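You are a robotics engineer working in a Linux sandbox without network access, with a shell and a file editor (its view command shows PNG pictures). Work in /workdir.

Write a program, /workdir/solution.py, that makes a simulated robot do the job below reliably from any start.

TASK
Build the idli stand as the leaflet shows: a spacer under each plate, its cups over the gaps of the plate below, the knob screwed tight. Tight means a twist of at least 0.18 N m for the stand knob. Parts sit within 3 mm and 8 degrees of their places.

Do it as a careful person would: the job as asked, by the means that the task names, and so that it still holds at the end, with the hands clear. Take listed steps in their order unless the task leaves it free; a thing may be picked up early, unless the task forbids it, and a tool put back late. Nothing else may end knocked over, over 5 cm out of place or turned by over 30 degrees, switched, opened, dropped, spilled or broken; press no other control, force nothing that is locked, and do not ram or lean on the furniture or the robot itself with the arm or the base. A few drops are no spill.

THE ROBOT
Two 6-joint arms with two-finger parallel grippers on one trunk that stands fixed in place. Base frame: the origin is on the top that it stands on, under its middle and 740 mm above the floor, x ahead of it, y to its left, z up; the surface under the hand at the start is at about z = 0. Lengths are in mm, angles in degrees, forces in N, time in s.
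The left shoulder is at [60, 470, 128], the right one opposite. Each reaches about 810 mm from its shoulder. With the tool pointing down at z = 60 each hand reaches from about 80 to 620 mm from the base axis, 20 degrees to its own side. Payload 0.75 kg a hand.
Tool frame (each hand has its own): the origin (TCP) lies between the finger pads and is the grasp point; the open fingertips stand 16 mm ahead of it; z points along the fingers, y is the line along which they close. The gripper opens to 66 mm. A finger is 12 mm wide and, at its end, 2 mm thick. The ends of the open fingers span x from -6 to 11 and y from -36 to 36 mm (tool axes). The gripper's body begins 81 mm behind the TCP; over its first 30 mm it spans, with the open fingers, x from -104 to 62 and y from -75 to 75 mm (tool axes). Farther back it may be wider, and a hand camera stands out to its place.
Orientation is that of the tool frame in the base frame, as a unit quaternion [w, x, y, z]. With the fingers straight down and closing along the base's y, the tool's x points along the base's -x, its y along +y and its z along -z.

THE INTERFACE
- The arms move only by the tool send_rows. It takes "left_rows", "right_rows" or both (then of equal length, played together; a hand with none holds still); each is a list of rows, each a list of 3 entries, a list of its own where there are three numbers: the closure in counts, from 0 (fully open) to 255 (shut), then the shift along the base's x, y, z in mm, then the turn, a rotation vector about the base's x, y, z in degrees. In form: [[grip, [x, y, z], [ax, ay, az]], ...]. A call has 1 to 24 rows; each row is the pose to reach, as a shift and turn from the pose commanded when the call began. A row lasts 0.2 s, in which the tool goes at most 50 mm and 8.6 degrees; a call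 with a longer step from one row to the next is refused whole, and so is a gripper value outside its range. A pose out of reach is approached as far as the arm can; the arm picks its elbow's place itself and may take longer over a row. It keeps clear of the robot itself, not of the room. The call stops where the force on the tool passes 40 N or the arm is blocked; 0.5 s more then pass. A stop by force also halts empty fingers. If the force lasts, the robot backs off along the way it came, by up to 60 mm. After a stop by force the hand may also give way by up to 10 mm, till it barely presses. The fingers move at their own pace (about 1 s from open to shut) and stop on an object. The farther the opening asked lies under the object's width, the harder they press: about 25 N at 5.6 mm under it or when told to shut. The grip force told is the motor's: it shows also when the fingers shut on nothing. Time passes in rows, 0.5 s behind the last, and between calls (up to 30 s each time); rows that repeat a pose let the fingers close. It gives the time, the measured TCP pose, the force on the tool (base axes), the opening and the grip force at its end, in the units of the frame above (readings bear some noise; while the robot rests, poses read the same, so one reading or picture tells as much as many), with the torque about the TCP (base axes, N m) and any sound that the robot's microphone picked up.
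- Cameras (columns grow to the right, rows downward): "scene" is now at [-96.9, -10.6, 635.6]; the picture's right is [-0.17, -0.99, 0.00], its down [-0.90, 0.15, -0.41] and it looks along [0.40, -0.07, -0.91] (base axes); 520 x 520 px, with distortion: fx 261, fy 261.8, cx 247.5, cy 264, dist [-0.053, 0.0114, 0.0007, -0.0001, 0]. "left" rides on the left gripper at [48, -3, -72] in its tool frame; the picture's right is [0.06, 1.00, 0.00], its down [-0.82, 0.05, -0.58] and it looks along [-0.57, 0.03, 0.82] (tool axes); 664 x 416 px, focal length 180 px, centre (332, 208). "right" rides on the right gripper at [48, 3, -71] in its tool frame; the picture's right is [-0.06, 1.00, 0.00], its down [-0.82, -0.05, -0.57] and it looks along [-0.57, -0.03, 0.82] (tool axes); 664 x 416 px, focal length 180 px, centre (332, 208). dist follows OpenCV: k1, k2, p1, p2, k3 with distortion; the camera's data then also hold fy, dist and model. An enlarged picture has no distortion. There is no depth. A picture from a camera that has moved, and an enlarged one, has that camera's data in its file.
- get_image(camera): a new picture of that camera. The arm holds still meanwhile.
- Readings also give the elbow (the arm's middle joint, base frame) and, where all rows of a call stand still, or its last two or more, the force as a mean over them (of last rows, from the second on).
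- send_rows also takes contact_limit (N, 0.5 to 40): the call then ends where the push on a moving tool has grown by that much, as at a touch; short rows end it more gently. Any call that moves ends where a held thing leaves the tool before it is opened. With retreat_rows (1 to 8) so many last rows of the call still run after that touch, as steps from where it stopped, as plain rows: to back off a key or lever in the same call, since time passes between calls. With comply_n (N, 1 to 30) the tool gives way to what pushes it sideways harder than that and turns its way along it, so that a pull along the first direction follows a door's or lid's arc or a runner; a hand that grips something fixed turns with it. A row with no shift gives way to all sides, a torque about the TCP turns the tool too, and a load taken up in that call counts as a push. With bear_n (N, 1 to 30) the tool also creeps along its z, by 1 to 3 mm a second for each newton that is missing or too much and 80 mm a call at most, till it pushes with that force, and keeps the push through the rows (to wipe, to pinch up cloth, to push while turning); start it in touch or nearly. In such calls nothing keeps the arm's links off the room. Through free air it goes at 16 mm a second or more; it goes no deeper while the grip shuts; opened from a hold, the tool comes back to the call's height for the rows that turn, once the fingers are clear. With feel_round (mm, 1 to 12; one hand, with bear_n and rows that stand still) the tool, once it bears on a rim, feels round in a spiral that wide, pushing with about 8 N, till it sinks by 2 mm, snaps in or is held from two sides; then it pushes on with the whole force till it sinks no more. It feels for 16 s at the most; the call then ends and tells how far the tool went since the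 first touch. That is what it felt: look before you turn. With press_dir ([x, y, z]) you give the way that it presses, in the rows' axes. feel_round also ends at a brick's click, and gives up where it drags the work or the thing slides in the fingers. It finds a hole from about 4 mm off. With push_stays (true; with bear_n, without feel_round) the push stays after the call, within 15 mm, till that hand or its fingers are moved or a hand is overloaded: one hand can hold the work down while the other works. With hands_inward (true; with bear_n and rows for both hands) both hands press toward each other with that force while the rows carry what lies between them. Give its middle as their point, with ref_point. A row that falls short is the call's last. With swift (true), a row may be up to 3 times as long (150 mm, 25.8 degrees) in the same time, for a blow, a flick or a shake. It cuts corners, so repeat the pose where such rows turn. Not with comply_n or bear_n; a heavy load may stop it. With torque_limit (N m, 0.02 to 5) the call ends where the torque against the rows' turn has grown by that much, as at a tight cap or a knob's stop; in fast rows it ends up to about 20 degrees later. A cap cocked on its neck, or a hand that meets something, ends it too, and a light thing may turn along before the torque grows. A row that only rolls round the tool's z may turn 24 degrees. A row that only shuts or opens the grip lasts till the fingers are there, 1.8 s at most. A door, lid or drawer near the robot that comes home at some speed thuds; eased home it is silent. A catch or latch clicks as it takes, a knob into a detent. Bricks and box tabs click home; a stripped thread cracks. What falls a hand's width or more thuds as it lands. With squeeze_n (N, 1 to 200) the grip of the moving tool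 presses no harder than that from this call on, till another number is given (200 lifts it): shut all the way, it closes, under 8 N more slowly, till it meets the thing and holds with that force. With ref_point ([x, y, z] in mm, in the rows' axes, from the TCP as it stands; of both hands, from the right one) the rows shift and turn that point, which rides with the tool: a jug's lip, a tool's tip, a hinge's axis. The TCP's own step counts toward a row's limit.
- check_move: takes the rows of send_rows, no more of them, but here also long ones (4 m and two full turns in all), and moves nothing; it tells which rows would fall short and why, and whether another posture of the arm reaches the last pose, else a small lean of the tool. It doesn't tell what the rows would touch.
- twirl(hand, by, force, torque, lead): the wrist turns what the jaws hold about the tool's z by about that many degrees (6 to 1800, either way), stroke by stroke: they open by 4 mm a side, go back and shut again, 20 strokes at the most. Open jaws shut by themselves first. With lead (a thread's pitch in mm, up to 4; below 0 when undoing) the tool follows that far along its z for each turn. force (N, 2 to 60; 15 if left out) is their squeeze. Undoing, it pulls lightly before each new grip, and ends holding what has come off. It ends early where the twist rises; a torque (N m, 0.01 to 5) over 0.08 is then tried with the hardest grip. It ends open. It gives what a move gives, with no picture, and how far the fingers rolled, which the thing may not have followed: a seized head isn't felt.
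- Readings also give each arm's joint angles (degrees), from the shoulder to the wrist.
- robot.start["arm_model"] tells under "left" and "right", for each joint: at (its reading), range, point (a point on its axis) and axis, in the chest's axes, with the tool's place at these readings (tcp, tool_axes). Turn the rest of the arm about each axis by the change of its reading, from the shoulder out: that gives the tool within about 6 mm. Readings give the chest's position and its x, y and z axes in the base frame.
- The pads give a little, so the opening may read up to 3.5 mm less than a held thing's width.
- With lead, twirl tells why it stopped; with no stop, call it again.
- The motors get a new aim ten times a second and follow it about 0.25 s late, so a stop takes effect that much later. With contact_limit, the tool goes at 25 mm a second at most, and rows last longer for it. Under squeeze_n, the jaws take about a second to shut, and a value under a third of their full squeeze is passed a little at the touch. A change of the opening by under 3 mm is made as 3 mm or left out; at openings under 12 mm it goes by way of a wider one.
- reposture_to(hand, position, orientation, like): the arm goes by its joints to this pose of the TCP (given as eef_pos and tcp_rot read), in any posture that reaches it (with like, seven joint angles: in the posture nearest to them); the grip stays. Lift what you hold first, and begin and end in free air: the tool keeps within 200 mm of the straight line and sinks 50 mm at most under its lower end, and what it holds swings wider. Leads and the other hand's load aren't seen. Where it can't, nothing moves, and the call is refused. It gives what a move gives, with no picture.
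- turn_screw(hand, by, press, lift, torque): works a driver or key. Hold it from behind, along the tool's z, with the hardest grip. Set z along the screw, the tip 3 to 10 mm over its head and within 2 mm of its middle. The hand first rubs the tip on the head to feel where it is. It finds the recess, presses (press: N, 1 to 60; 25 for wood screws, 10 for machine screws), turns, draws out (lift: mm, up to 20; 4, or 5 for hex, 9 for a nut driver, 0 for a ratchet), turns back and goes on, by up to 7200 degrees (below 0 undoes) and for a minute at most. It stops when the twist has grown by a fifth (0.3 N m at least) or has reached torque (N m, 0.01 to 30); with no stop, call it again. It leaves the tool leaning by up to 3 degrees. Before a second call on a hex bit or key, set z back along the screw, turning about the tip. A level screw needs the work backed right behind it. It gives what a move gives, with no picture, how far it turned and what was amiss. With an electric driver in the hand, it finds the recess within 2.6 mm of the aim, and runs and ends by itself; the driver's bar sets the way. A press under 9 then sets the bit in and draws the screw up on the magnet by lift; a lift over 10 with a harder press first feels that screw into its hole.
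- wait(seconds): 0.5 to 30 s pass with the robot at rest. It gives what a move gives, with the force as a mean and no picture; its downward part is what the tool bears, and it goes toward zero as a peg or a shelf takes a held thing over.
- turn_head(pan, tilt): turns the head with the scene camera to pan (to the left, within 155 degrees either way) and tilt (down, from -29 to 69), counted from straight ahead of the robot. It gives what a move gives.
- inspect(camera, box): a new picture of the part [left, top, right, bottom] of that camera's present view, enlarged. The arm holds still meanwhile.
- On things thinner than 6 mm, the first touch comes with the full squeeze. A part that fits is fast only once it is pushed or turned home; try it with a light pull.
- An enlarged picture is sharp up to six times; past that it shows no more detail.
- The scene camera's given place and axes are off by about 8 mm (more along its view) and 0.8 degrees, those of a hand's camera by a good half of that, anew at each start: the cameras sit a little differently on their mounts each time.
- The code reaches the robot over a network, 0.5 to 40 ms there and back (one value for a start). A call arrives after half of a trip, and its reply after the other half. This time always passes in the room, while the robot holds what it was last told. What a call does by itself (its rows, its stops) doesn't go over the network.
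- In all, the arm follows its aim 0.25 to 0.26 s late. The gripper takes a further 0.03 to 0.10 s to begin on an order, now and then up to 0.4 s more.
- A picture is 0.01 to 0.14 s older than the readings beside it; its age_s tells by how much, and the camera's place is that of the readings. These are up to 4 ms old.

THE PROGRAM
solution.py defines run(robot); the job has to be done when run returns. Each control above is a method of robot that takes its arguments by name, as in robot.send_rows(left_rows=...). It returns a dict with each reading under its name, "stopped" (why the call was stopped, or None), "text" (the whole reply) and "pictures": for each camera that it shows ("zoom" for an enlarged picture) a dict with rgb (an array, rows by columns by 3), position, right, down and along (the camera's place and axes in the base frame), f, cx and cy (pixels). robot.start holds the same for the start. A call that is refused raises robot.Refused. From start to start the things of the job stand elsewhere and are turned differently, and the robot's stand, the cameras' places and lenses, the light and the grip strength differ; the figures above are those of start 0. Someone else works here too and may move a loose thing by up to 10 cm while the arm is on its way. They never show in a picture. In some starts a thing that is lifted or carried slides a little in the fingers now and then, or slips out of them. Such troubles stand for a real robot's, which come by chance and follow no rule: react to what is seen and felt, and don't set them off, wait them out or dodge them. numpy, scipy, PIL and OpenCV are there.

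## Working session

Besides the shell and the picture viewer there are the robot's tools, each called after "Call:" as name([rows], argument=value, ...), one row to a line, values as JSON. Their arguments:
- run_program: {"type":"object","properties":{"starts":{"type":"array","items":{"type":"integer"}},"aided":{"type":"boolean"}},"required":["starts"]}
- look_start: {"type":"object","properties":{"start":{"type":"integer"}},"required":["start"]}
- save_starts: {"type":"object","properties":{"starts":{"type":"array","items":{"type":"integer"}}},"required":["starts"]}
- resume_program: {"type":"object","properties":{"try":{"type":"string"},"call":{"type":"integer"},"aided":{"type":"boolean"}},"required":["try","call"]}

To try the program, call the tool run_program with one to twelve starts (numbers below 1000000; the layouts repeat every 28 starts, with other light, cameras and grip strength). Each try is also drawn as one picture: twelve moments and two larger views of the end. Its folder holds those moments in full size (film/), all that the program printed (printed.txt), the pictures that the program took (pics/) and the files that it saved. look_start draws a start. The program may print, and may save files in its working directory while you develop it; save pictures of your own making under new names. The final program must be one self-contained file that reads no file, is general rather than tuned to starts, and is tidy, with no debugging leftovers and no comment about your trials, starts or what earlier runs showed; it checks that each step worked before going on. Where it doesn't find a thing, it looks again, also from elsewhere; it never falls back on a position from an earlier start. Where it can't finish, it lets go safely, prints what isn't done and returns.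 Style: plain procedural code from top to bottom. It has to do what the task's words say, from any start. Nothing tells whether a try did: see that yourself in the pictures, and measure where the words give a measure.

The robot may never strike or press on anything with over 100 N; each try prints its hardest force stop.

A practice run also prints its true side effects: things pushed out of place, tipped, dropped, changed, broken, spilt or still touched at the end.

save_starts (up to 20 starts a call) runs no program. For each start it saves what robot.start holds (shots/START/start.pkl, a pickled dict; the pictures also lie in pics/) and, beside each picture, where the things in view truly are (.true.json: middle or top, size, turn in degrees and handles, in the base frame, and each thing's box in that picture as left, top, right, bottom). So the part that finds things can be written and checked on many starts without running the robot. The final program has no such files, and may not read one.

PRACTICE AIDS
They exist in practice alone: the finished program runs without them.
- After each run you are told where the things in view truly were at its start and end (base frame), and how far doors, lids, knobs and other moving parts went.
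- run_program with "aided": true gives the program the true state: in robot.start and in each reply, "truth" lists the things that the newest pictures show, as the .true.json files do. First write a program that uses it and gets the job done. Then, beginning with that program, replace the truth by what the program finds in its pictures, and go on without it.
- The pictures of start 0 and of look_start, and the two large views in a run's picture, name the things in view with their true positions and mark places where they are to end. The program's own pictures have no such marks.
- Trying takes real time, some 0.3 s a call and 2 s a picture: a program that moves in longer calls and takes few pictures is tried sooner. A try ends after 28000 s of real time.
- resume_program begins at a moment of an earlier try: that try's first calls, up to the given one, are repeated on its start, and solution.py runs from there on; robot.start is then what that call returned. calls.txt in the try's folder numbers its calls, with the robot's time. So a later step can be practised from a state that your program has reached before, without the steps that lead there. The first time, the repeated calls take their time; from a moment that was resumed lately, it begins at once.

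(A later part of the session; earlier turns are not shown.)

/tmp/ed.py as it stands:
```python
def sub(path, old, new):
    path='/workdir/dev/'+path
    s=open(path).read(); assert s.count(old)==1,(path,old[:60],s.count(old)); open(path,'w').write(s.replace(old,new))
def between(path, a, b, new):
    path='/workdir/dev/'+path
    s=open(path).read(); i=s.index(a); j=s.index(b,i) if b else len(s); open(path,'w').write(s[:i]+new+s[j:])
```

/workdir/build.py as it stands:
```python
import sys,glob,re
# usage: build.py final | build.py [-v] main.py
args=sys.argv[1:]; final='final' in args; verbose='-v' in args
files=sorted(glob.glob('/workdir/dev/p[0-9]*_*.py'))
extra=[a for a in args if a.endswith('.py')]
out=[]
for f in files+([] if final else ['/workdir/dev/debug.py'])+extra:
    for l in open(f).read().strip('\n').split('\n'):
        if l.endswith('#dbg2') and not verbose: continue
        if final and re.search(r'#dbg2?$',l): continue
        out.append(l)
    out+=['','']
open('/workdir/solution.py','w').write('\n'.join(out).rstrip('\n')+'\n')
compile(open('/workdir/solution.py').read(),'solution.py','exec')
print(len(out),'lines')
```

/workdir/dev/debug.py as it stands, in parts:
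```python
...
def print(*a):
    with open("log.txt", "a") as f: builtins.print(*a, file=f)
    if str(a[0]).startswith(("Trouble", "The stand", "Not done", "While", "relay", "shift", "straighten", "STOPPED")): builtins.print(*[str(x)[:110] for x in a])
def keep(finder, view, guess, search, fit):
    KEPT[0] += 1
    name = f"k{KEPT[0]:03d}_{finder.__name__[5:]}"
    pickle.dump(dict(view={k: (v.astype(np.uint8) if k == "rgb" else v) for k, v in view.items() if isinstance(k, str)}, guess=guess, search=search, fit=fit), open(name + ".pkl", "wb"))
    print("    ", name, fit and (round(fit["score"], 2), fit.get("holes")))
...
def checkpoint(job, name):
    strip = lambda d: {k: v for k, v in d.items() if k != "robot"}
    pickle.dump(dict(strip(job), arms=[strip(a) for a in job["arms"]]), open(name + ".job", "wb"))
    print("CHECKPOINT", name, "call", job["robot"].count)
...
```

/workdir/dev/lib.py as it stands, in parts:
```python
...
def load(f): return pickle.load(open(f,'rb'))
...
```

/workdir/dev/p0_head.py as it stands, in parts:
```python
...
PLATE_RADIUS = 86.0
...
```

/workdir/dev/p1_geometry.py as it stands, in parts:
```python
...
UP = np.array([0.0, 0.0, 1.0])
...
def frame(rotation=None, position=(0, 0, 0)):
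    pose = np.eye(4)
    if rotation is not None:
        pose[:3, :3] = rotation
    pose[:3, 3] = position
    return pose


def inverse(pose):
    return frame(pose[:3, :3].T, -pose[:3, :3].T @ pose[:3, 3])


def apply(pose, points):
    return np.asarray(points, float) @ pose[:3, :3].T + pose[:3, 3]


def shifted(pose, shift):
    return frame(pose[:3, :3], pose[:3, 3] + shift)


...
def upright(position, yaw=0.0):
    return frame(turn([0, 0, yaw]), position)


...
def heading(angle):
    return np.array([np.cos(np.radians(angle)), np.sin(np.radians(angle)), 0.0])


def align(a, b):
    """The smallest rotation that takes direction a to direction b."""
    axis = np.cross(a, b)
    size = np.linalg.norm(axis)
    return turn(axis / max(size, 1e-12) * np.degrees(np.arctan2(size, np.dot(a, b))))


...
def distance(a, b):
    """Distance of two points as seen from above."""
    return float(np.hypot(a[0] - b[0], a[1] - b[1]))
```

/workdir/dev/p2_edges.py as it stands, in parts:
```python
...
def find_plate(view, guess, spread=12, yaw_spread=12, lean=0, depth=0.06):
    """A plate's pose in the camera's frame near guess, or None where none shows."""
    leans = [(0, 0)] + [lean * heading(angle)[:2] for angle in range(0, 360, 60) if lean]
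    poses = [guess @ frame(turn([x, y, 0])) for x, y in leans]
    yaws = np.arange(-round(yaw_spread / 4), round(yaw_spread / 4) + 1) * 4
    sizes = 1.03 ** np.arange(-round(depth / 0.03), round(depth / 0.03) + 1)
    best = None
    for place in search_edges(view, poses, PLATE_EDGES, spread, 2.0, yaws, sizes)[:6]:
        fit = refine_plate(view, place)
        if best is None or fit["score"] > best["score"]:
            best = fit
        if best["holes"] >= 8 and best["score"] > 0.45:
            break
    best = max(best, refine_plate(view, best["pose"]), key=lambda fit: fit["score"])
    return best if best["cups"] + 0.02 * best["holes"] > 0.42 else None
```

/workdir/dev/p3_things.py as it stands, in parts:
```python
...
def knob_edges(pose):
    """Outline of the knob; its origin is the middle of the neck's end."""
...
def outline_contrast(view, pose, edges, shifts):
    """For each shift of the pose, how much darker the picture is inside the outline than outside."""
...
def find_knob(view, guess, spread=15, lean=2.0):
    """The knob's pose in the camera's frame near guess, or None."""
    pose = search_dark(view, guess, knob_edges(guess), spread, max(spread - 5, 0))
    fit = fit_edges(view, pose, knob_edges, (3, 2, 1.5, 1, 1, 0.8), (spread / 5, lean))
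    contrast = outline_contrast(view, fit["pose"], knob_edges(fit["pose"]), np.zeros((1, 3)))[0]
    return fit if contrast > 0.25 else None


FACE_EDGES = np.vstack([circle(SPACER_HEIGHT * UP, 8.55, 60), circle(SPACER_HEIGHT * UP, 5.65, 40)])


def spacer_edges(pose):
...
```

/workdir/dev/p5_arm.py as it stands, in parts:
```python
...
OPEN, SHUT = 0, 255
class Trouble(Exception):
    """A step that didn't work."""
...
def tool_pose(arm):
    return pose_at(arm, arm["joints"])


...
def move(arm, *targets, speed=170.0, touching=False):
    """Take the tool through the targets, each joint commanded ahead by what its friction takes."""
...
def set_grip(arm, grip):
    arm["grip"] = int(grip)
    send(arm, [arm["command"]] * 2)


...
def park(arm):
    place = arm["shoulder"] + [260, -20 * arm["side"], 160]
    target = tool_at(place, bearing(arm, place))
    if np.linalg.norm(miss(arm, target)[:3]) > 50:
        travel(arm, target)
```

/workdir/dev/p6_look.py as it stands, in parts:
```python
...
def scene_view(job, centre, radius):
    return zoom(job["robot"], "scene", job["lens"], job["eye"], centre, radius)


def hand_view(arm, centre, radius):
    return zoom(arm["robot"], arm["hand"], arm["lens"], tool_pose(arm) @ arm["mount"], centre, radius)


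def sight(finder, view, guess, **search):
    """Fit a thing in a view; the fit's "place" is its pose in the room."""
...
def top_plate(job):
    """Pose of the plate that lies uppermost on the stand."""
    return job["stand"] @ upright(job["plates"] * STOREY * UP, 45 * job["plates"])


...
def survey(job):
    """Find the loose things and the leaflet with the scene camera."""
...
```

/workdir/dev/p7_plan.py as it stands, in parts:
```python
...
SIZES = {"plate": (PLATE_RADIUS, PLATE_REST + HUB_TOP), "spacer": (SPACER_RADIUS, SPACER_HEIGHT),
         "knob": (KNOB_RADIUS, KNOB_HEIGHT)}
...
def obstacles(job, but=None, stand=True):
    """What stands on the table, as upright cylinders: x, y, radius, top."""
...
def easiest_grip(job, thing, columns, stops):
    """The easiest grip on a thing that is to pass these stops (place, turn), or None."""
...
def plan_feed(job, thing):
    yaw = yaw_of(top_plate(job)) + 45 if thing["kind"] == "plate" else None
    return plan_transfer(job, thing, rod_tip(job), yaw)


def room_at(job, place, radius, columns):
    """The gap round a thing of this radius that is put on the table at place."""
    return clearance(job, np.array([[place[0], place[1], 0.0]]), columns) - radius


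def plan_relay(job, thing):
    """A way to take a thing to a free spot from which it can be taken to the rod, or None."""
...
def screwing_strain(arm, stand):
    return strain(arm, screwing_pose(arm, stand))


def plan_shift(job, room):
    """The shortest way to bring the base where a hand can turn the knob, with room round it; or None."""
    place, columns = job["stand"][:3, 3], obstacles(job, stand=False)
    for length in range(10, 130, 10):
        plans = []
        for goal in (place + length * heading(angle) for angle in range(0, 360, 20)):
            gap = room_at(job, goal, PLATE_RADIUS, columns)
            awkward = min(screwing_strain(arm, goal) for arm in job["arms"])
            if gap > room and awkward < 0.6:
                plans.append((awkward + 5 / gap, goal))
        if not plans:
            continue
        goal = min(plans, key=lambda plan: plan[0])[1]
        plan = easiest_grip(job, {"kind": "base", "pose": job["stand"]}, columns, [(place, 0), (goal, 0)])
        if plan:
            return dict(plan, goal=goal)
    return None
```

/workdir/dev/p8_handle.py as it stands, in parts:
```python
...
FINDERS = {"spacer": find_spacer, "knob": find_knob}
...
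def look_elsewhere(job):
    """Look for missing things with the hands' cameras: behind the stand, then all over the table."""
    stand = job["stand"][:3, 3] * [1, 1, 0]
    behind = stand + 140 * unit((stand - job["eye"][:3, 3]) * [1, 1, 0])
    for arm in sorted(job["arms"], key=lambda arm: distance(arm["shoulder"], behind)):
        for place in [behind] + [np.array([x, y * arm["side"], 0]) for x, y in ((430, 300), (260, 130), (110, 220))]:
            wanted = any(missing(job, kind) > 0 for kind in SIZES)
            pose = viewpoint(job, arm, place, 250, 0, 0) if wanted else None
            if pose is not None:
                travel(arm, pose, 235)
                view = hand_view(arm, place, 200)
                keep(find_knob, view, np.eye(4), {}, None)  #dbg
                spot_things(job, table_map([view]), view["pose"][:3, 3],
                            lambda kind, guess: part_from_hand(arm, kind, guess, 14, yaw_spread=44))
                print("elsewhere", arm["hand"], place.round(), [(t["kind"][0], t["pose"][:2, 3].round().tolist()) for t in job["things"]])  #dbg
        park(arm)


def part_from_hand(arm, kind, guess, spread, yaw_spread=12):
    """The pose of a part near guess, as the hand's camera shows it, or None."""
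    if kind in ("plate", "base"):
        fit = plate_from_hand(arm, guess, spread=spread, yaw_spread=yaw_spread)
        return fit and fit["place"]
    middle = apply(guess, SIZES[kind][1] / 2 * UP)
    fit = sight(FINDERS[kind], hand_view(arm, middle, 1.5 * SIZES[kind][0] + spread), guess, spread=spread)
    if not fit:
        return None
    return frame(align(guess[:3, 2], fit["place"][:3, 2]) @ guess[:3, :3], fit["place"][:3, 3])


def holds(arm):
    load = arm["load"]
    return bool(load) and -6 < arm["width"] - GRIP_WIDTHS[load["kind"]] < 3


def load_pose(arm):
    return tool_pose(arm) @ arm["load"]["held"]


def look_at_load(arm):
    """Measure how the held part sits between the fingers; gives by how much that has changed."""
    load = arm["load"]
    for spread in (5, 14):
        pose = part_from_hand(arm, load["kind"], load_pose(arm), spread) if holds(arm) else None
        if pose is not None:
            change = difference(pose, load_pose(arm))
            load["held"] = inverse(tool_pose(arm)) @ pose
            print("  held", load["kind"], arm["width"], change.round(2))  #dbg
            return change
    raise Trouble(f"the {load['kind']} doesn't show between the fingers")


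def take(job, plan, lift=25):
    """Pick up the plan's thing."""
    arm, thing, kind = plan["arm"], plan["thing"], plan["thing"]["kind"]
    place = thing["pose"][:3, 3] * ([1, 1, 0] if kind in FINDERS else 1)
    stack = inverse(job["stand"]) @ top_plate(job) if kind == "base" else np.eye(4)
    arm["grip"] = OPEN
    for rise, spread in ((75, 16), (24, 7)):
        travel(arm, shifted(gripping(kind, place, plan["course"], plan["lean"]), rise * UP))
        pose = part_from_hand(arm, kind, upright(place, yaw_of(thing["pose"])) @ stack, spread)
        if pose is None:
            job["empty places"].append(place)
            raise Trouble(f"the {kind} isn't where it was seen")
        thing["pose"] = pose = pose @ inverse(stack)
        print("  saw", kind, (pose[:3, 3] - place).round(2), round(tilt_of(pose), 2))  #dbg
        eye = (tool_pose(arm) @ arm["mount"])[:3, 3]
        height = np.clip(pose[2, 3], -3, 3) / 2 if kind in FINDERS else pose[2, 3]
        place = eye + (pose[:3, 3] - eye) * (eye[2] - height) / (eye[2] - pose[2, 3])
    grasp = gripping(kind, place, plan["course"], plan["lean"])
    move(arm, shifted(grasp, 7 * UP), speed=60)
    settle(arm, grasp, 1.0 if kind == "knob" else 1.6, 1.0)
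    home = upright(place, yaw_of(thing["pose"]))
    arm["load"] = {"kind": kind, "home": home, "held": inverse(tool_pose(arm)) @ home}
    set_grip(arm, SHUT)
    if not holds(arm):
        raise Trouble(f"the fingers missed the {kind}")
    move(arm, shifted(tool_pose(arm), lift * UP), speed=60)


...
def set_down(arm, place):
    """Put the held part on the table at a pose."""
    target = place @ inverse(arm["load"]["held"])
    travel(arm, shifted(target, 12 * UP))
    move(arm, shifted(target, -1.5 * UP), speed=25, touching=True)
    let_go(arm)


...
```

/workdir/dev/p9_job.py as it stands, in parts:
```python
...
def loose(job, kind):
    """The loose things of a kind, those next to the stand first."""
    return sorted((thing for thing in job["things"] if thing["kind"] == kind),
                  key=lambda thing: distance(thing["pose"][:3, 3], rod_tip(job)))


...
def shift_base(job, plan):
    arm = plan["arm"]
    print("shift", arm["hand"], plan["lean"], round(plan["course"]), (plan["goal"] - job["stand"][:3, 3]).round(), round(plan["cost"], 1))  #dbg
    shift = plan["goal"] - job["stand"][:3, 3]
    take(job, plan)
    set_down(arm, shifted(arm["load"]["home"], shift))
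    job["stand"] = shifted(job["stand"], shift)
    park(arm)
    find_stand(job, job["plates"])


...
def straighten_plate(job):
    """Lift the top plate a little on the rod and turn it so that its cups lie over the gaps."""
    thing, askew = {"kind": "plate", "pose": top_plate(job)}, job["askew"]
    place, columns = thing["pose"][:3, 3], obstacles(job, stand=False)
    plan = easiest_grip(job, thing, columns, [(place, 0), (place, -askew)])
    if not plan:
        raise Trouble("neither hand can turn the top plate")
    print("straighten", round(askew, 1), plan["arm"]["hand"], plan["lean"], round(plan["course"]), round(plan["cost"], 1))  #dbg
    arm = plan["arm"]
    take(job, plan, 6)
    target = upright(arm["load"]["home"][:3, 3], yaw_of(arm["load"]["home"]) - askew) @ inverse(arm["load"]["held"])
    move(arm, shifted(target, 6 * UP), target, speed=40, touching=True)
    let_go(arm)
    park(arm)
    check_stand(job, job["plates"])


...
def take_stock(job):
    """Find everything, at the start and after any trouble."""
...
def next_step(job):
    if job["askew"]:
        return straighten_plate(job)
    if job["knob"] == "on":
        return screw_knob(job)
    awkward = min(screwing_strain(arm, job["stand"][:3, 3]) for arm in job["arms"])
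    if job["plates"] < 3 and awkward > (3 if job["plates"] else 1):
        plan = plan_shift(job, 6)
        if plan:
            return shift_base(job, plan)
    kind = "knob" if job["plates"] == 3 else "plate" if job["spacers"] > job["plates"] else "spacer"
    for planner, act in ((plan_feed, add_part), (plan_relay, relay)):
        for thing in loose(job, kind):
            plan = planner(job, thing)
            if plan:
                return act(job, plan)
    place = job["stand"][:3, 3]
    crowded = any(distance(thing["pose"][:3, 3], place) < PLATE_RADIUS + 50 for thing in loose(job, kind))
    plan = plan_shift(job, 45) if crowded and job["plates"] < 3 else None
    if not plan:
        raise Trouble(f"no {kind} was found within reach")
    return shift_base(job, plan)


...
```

View /tmp/a.png

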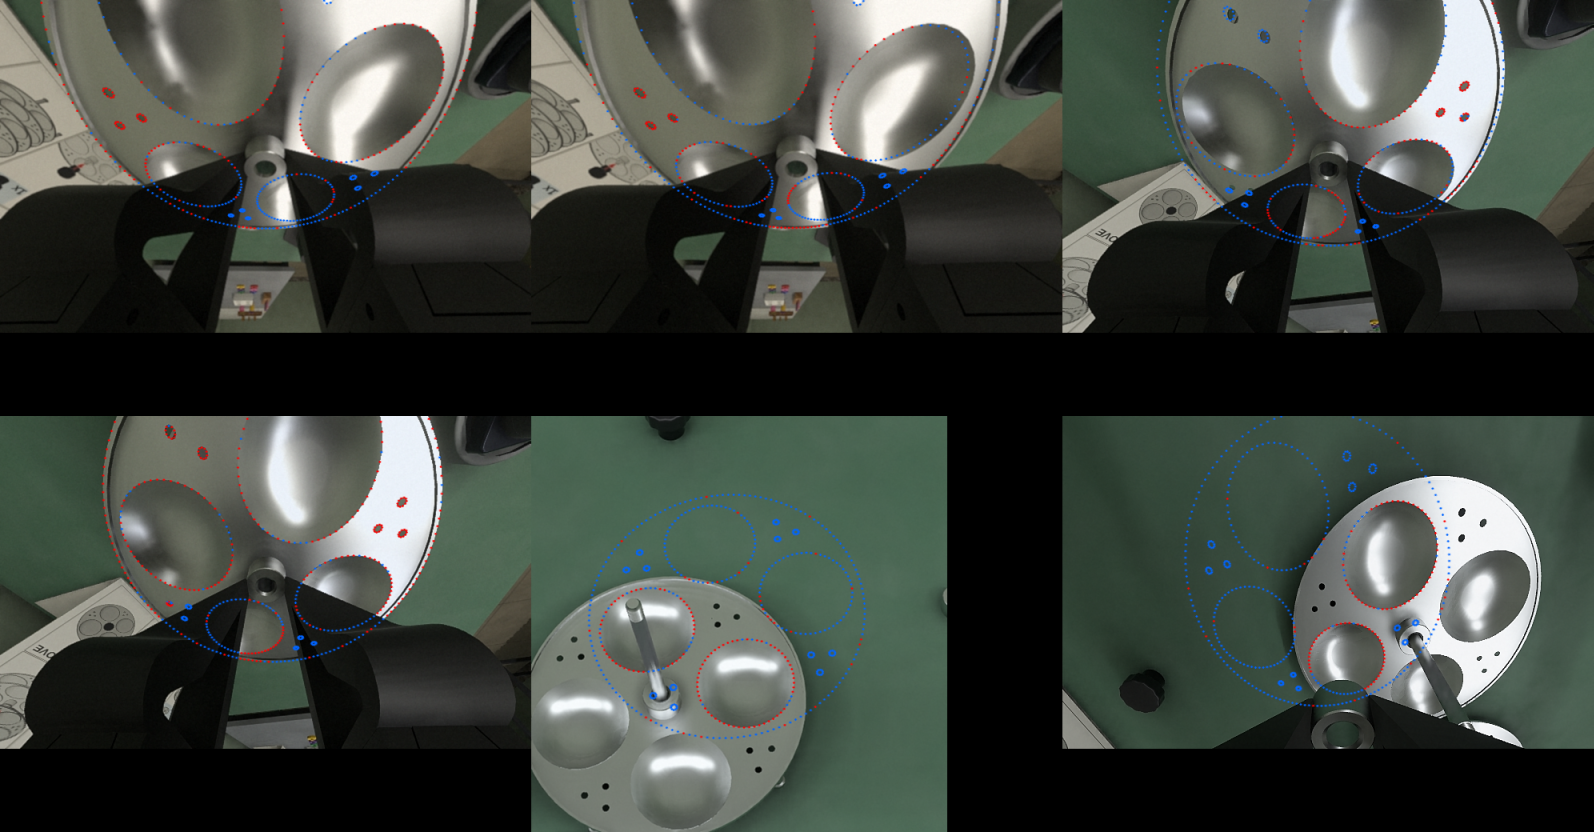

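```bash
cd /workdir; python3 - <<'EOF'
exec(open('/tmp/ed.py').read())
sub('p2_edges.py','> 0.42 else None','> 0.49 else None')
between('p3_things.py','    contrast = outline_contrast(view, fit["pose"]','\n\nFACE_EDGES','''    fit["score"] = outline_contrast(view, fit["pose"], knob_edges(fit["pose"]), np.zeros((1, 3)))[0]
    return fit if fit["score"] > 0.25 else None
''')
between('p8_handle.py','def part_from_hand','def holds','''def part_from_hand(arm, kind, guess, spread, yaw_spread=12, drops=(0,)):
    """The pose of a part near guess, or lower by one of the drops, as the hand's camera shows it; or None."""
    if kind in FINDERS:
        view = hand_view(arm, apply(guess, SIZES[kind][1] / 2 * UP), 1.5 * SIZES[kind][0] + spread)
        finder, search = FINDERS[kind], {"spread": spread}
    else:
        view = hand_view(arm, guess[:3, 3], PLATE_RADIUS + spread)
        finder, search = find_plate, {"spread": spread, "yaw_spread": yaw_spread}
    best, pose = 0, None
    for drop in drops:
        fit = sight(finder, view, shifted(guess, -drop * UP), **search)
        if fit and fit["score"] > 1.08 * best:
            best, pose = fit["score"], fit["place"]
    if pose is not None and kind in FINDERS:
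        return frame(align(guess[:3, 2], pose[:3, 2]) @ guess[:3, :3], pose[:3, 3])
    return pose


''')
between('p8_handle.py','    for spread in (5, 14):','        if pose is not None:\n            change','''    for spread, yaw_spread in ((5, 12), (14, 32)):
        pose = part_from_hand(arm, load["kind"], load_pose(arm), spread, yaw_spread, (0, 5, 10)) if holds(arm) else None
''')
sub('p8_handle.py','stack = inverse(job["stand"]) @ top_plate(job)','stack = inverse(thing["pose"]) @ top_plate(job)')
between('p7_plan.py','def plan_shift(job, room)',None,'''def plan_shift(job, blocked=()):
    """A short way to bring the base where a hand can turn the knob and can fetch one of the blocked things."""
    rod = {"kind": "base", "pose": shifted(job["stand"], (10 if job["plates"] == 3 else 0) * UP)}
    place, columns = job["stand"][:3, 3], obstacles(job, stand=False)
    for length in (10, 20, 30, 45, 60, 80, 100, 130, 160):
        options = []
        for shift in (length * heading(angle) for angle in range(0, 360, 20)):
            gap = room_at(job, place + shift, PLATE_RADIUS, columns)
            awkward = min(screwing_strain(arm, place + shift) for arm in job["arms"])
            apart = max((distance(place + shift, thing["pose"][:3, 3]) for thing in blocked), default=0)
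            if gap > 6 and awkward < 0.6:
                options.append((awkward + 5 / gap - apart / 30, shift))
        for _, shift in sorted(options, key=lambda option: option[0])[:3]:
            after = dict(job, stand=shifted(job["stand"], shift))
            feeds = [plan_feed(after, thing) for thing in blocked]
            if not blocked or any(feed and feed["cost"] < 8 for feed in feeds):
                plan = easiest_grip(job, rod, columns, [(rod["pose"][:3, 3] + step, 0) for step in (0, shift)])
                if plan:
                    return dict(plan, shift=shift)
    return None
''')
between('p9_job.py','    arm = plan["arm"]\n    print("shift"','    take(job, plan)\n    set_down(arm, shifted(arm','''    arm, shift = plan["arm"], plan["shift"]
    print("shift", arm["hand"], plan["lean"], round(plan["course"]), shift.round(), round(plan["cost"], 1))  #dbg
''')
between('p9_job.py','    if job["plates"] < 3 and awkward','    kind = "knob" if','''    plan = plan_shift(job) if awkward > (3 if job["plates"] else 1) else None
    if plan:
        return shift_base(job, plan)
''')
between('p9_job.py','    place = job["stand"][:3, 3]\n    crowded','    if not plan:\n        raise Trouble(f"no {kind}','''    plan = plan_shift(job, loose(job, kind)) if loose(job, kind) else None
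''')
EOF
cat > /tmp/pl.py <<'EOF'
exec(open('/workdir/dev/lib.py').read())
f=sorted(glob.glob('runs/024_start41/t*.job'))[0]
job=load(f); print(job['stand'][:3,3],[(t['kind'],t['pose'][:3,3]) for t in job['things']])
t=time.time(); p=plan_shift(job,loose(job,'spacer')); print(time.time()-t,p and (p['shift'],p['cost'],p['lean']))
# where can a spacer / knob be, and still be fetched?
for kind,plates in (('spacer',2),('knob',3)):
    job['plates']=plates
    base=[t for t in job['things'] if t['kind']=='plate' and plates<3]
    for x in range(620,60,-60):
        row=''
        for y in range(480,-481,-60):
            th={'kind':kind,'pose':upright([x,y,0])}; job['things']=base+[th]
            if room_at(job,[x,y],SIZES[kind][0],obstacles(job,th))<3: row+=' #'; continue
            row+=' '+('.' if plan_feed(job,th) else 'r' if plan_relay(job,th) else 's' if plan_shift(job,[th]) else 'X')
        print(x,row,flush=True)
EOF
time python3 /tmp/pl.py
```

```text
[339.11  28.02  30.43] [('plate', array([298.46, 346.73,  11.91])), ('spacer', array([486.58,   5.32,   0.  ])), ('knob', array([516.62, 226.65,  -8.12]))]
0.8450374603271484 (array([-30.,   0.,   0.]), np.float64(0.20266070905171013), 8)
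620  # # # # # # # # X X X . . . . . .
560  . . . # # # # # X X . . . . . . .
500  . . . . . . . . s . . . . . . . .
440  . . . . . . . s s . . . . . . . .
380  . . # # . . . # # # . . . . . . .
320  . # # # . . # # # # . . . . . . .
260  . # # # . . . # # . . . . . . . r
200  . . . . . . . . . . . . . . r r r
140  # # # . . . . . . . . . . r # # #
80  # # # . . . . X X . . . . r # # #
620  # # # # # # # # X X X . . . . . .
560  # # # # # # # # X X . . . . . . .
500  . . . . . . . . s . . . . . . . .
440  . . . . . . . s s . . . . . . . .
380  . . . . . . # # # # . . . . . . .
320  . . . . . . # # # # . . . . . . .
260  . . . . . . . # # . . . . . . . .
200  # . . . . . . s . . . . . . r r #
140  # # # . . . . . . . . . . r # # #
80  # # # . . . . X X . . . . r # # #
real	1m46.402s
user	1m46.492s
sys	0m0.060s
```

```bash
cd /workdir; cat > dev/x8.py <<'EOF'
def work(job):
    take_stock(job)
    things = loose(job, "spacer") + loose(job, "knob")
    kh = (10, 60, 160)[int(abs(job["stand"][1, 3])) % 3]
    for thing, h in zip(things, (10, 60, 160, kh)):
        plan = plan_feed(job, thing)
        if not plan: continue
        try:
            take(job, plan)
        except Trouble as t:
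            print("Trouble", t); continue
        arm = plan["arm"]
        move(arm, shifted(tool_pose(arm), h * UP))
        set_grip(arm, OPEN); arm["load"] = None
        print("shift dropped", thing["kind"], h + 25, thing["pose"][:2, 3].round())
        park(arm)
    checkpoint(job, f"c{job['robot'].count}")
    keep(find_knob, scene_view(job, [350, 100, 0], 250), np.eye(4), {}, None)
    survey(job)
EOF
python3 build.py dev/x8.py
```

```text
1692 lines
```

Call:
run_program(starts=[86,88,90,92,94,96])

```text
start 86: the program ran to its end; ended at 115 s after 103 calls; force stops 0; side effects: none; picture: runs/025_start86/film.png
truly, at the start (base frame, mm): idli stand base middle [311.0, -41.0, 79.0], turned -94.0 degrees; spacer middle [337.0, 90.0, 8.0], turned 118.0 degrees; idli plate middle [289.0, 244.0, 13.0], turned 22.0 degrees; spacer middle [451.0, 44.0, 8.0], turned -27.0 degrees; idli plate middle [168.0, -260.0, 13.0], turned -103.0 degrees; spacer middle [463.0, -130.0, 8.0], turned -44.0 degrees; idli plate middle [442.0, -359.0, 13.0], turned 119.0 degrees; stand knob middle [435.0, 89.0, 17.0], turned 90.0 degrees; leaflet middle [649.0, 114.0, 133.0], turned -93.0 degrees
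truly, at the end (base frame, mm): idli stand base middle [311.0, -41.0, 79.0], turned -94.0 degrees; spacer middle [247.0, 113.0, 8.0], turned 112.0 degrees; idli plate middle [289.0, 244.0, 13.0], turned 22.0 degrees; spacer middle [499.0, 121.0, 8.0], turned -156.0 degrees; idli plate middle [168.0, -260.0, 13.0], turned -103.0 degrees; spacer middle [551.0, -233.0, 8.0], turned 60.0 degrees; idli plate middle [442.0, -359.0, 13.0], turned 119.0 degrees; stand knob middle [436.0, 90.0, 17.0], turned 90.0 degrees
Trouble the spacer isn't where it was seen
shift dropped spacer 85 [457.  47.]
shift dropped spacer 185 [ 470. -126.]
shift dropped knob 85 [442.  90.]

start 88: the program ran to its end; ended at 133 s after 111 calls; force stops 0; side effects: idli spacer0 on the floor; picture: runs/025_start88/film.png
truly, at the start (base frame, mm): idli stand base middle [166.0, -59.0, 79.0], turned -90.0 degrees; spacer middle [252.0, 312.0, 8.0], turned -165.0 degrees; idli plate middle [88.0, 263.0, 13.0], turned -30.0 degrees; spacer middle [330.0, 113.0, 8.0], turned -6.0 degrees; idli plate middle [54.0, -272.0, 13.0], turned -176.0 degrees; spacer middle [360.0, -41.0, 8.0], turned -121.0 degrees; idli plate middle [442.0, -317.0, 13.0], turned 170.0 degrees; stand knob middle [288.0, 53.0, 17.0], turned -167.0 degrees; leaflet middle [514.0, 159.0, 133.0], turned -90.0 degrees
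truly, at the end (base frame, mm): idli stand base middle [166.0, -59.0, 79.0], turned -90.0 degrees; idli plate middle [88.0, 263.0, 13.0], turned -30.0 degrees; spacer middle [332.0, 113.0, 8.0], turned -15.0 degrees; idli plate middle [54.0, -272.0, 13.0], turned -176.0 degrees; spacer middle [360.0, -43.0, 8.0], turned -114.0 degrees; idli plate middle [442.0, -317.0, 13.0], turned 170.0 degrees; stand knob middle [287.0, 52.0, 17.0], turned -166.0 degrees; leaflet middle [514.0, 159.0, 133.0], turned -90.0 degrees
shift dropped spacer 35 [365. -40.]
shift dropped spacer 85 [337. 115.]
shift dropped spacer 185 [259. 314.]
shift dropped knob 35 [295.  56.]

start 90: the program ran to its end; ended at 126 s after 110 calls; force stops 0; side effects: none; picture: runs/025_start90/film.png
truly, at the start (base frame, mm): idli stand base middle [220.0, -33.0, 79.0], turned -89.0 degrees; spacer middle [296.0, 155.0, 8.0], turned 173.0 degrees; idli plate middle [138.0, 263.0, 13.0], turned 110.0 degrees; spacer middle [339.0, 233.0, 8.0], turned -142.0 degrees; idli plate middle [137.0, -256.0, 13.0], turned -125.0 degrees; spacer middle [448.0, -98.0, 8.0], turned -142.0 degrees; idli plate middle [395.0, -272.0, 13.0], turned 96.0 degrees; stand knob middle [362.0, 128.0, 17.0], turned -12.0 degrees; leaflet middle [564.0, 208.0, 133.0], turned -90.0 degrees
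truly, at the end (base frame, mm): idli stand base middle [220.0, -33.0, 79.0], turned -89.0 degrees; spacer middle [251.0, 98.0, 8.0], turned 142.0 degrees; idli plate middle [138.0, 263.0, 13.0], turned 110.0 degrees; spacer middle [218.0, 132.0, 8.0], turned -163.0 degrees; idli plate middle [137.0, -256.0, 13.0], turned -125.0 degrees; spacer middle [449.0, -99.0, 8.0], turned -149.0 degrees; idli plate middle [395.0, -272.0, 13.0], turned 96.0 degrees; stand knob middle [364.0, 129.0, 17.0], turned -12.0 degrees; leaflet middle [564.0, 208.0, 133.0], turned -90.0 degrees
shift dropped spacer 35 [295. 156.]
shift dropped spacer 85 [444. -98.]
shift dropped spacer 185 [338. 234.]
shift dropped knob 185 [363. 127.]

start 92: the program ran to its end; ended at 124 s after 107 calls; force stops 0; side effects: none; picture: runs/025_start92/film.png
truly, at the start (base frame, mm): idli stand base middle [185.0, 0.0, 79.0], turned -90.0 degrees; spacer middle [260.0, 269.0, 8.0], turned -107.0 degrees; idli plate middle [71.0, 222.0, 13.0], turned -170.0 degrees; spacer middle [355.0, 190.0, 8.0], turned -132.0 degrees; idli plate middle [127.0, -267.0, 13.0], turned -17.0 degrees; spacer middle [306.0, -43.0, 8.0], turned -176.0 degrees; idli plate middle [380.0, -223.0, 13.0], turned 46.0 degrees; stand knob middle [294.0, 207.0, 17.0], turned -177.0 degrees; leaflet middle [519.0, 194.0, 133.0], turned -90.0 degrees
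truly, at the end (base frame, mm): idli stand base middle [185.0, 0.0, 79.0], turned -90.0 degrees; spacer middle [260.0, 269.0, 8.0], turned -112.0 degrees; idli plate middle [71.0, 222.0, 13.0], turned -170.0 degrees; spacer middle [357.0, 192.0, 8.0], turned -146.0 degrees; idli plate middle [127.0, -267.0, 13.0], turned -17.0 degrees; spacer middle [305.0, -42.0, 8.0], turned -158.0 degrees; idli plate middle [380.0, -223.0, 13.0], turned 46.0 degrees; stand knob middle [359.0, 260.0, 17.0], turned -35.0 degrees; leaflet middle [519.0, 194.0, 133.0], turned -90.0 degrees
shift dropped spacer 35 [317. -33.]
shift dropped spacer 85 [362. 200.]
shift dropped spacer 185 [266. 279.]
shift dropped knob 185 [302. 215.]

start 94: the program ran to its end; ended at 129 s after 108 calls; force stops 0; side effects: none; picture: runs/025_start94/film.png
truly, at the start (base frame, mm): idli stand base middle [188.0, -42.0, 79.0], turned -88.0 degrees; spacer middle [283.0, 122.0, 8.0], turned -93.0 degrees; idli plate middle [156.0, 269.0, 13.0], turned 33.0 degrees; spacer middle [409.0, 129.0, 8.0], turned -77.0 degrees; idli plate middle [238.0, -281.0, 13.0], turned -105.0 degrees; spacer middle [359.0, 162.0, 8.0], turned 1.0 degrees; idli plate middle [512.0, -206.0, 13.0], turned 153.0 degrees; stand knob middle [224.0, 100.0, 17.0], turned 57.0 degrees; leaflet middle [550.0, 175.0, 133.0], turned -89.0 degrees
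truly, at the end (base frame, mm): idli stand base middle [188.0, -42.0, 79.0], turned -88.0 degrees; spacer middle [283.0, 149.0, 8.0], turned 111.0 degrees; idli plate middle [156.0, 269.0, 13.0], turned 33.0 degrees; spacer middle [408.0, 129.0, 8.0], turned -73.0 degrees; idli plate middle [238.0, -281.0, 13.0], turned -105.0 degrees; spacer middle [274.0, 93.0, 8.0], turned -118.0 degrees; idli plate middle [512.0, -206.0, 13.0], turned 153.0 degrees; stand knob middle [340.0, -78.0, 14.0], turned 45.0 degrees; leaflet middle [550.0, 175.0, 133.0], turned -89.0 degrees
shift dropped spacer 35 [283. 123.]
shift dropped spacer 85 [358. 163.]
shift dropped spacer 185 [409. 130.]
shift dropped knob 185 [223.  98.]

start 96: the program ran to its end; ended at 127 s after 109 calls; force stops 0; side effects: none; picture: runs/025_start96/film.png
truly, at the start (base frame, mm): idli stand base middle [206.0, 31.0, 79.0], turned -86.0 degrees; spacer middle [358.0, 101.0, 8.0], turned -10.0 degrees; idli plate middle [61.0, 258.0, 13.0], turned 80.0 degrees; spacer middle [377.0, 179.0, 8.0], turned 42.0 degrees; idli plate middle [110.0, -276.0, 13.0], turned -101.0 degrees; spacer middle [318.0, 263.0, 8.0], turned 117.0 degrees; idli plate middle [429.0, -153.0, 13.0], turned -115.0 degrees; stand knob middle [234.0, 238.0, 17.0], turned -37.0 degrees; leaflet middle [513.0, 237.0, 133.0], turned -91.0 degrees
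truly, at the end (base frame, mm): idli stand base middle [206.0, 31.0, 79.0], turned -86.0 degrees; spacer middle [326.0, 80.0, 8.0], turned -103.0 degrees; idli plate middle [61.0, 258.0, 13.0], turned 80.0 degrees; spacer middle [375.0, 250.0, 8.0], turned 179.0 degrees; idli plate middle [110.0, -276.0, 13.0], turned -101.0 degrees; spacer middle [310.0, 256.0, 8.0], turned 138.0 degrees; idli plate middle [429.0, -153.0, 13.0], turned -115.0 degrees; stand knob middle [236.0, 236.0, 17.0], turned -39.0 degrees; leaflet middle [513.0, 237.0, 133.0], turned -91.0 degrees
shift dropped spacer 35 [355.  95.]
shift dropped spacer 85 [373. 173.]
shift dropped spacer 185 [314. 257.]
shift dropped knob 185 [230. 231.]
```

```bash
cd /workdir && ls && wc -l dev/p*.py && cat build.py && python3 build.py && wc solution.py
```

```text
brief.sh
build.py
dev
mont.py
pics
runs
shots
show.py
solution.py
start0
   30 dev/p0_head.py
   80 dev/p1_geometry.py
  203 dev/p2_edges.py
  124 dev/p3_things.py
  100 dev/p4_map.py
  225 dev/p5_arm.py
  241 dev/p6_look.py
  178 dev/p7_plan.py
  213 dev/p8_handle.py
  241 dev/p9_job.py
 1635 total
import sys,glob,re
# usage: build.py final | build.py [-v] main.py
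args=sys.argv[1:]; final='final' in args; verbose='-v' in args
files=sorted(glob.glob('/workdir/dev/p[0-9]*_*.py'))
extra=[a for a in args if a.endswith('.py')]
out=[]
for f in files+([] if final else ['/workdir/dev/debug.py'])+extra:
    for l in open(f).read().strip('\n').split('\n'):
        if l.endswith('#dbg2') and not verbose: continue
        if final and re.search(r'#dbg2?$',l): continue
        out.append(l)
    out+=['','']
open('/workdir/solution.py','w').write('\n'.join(out).rstrip('\n')+'\n')
compile(open('/workdir/solution.py').read(),'solution.py','exec')
print(len(out),'lines')
1671 lines
 1669  9519 76435 solution.py
```

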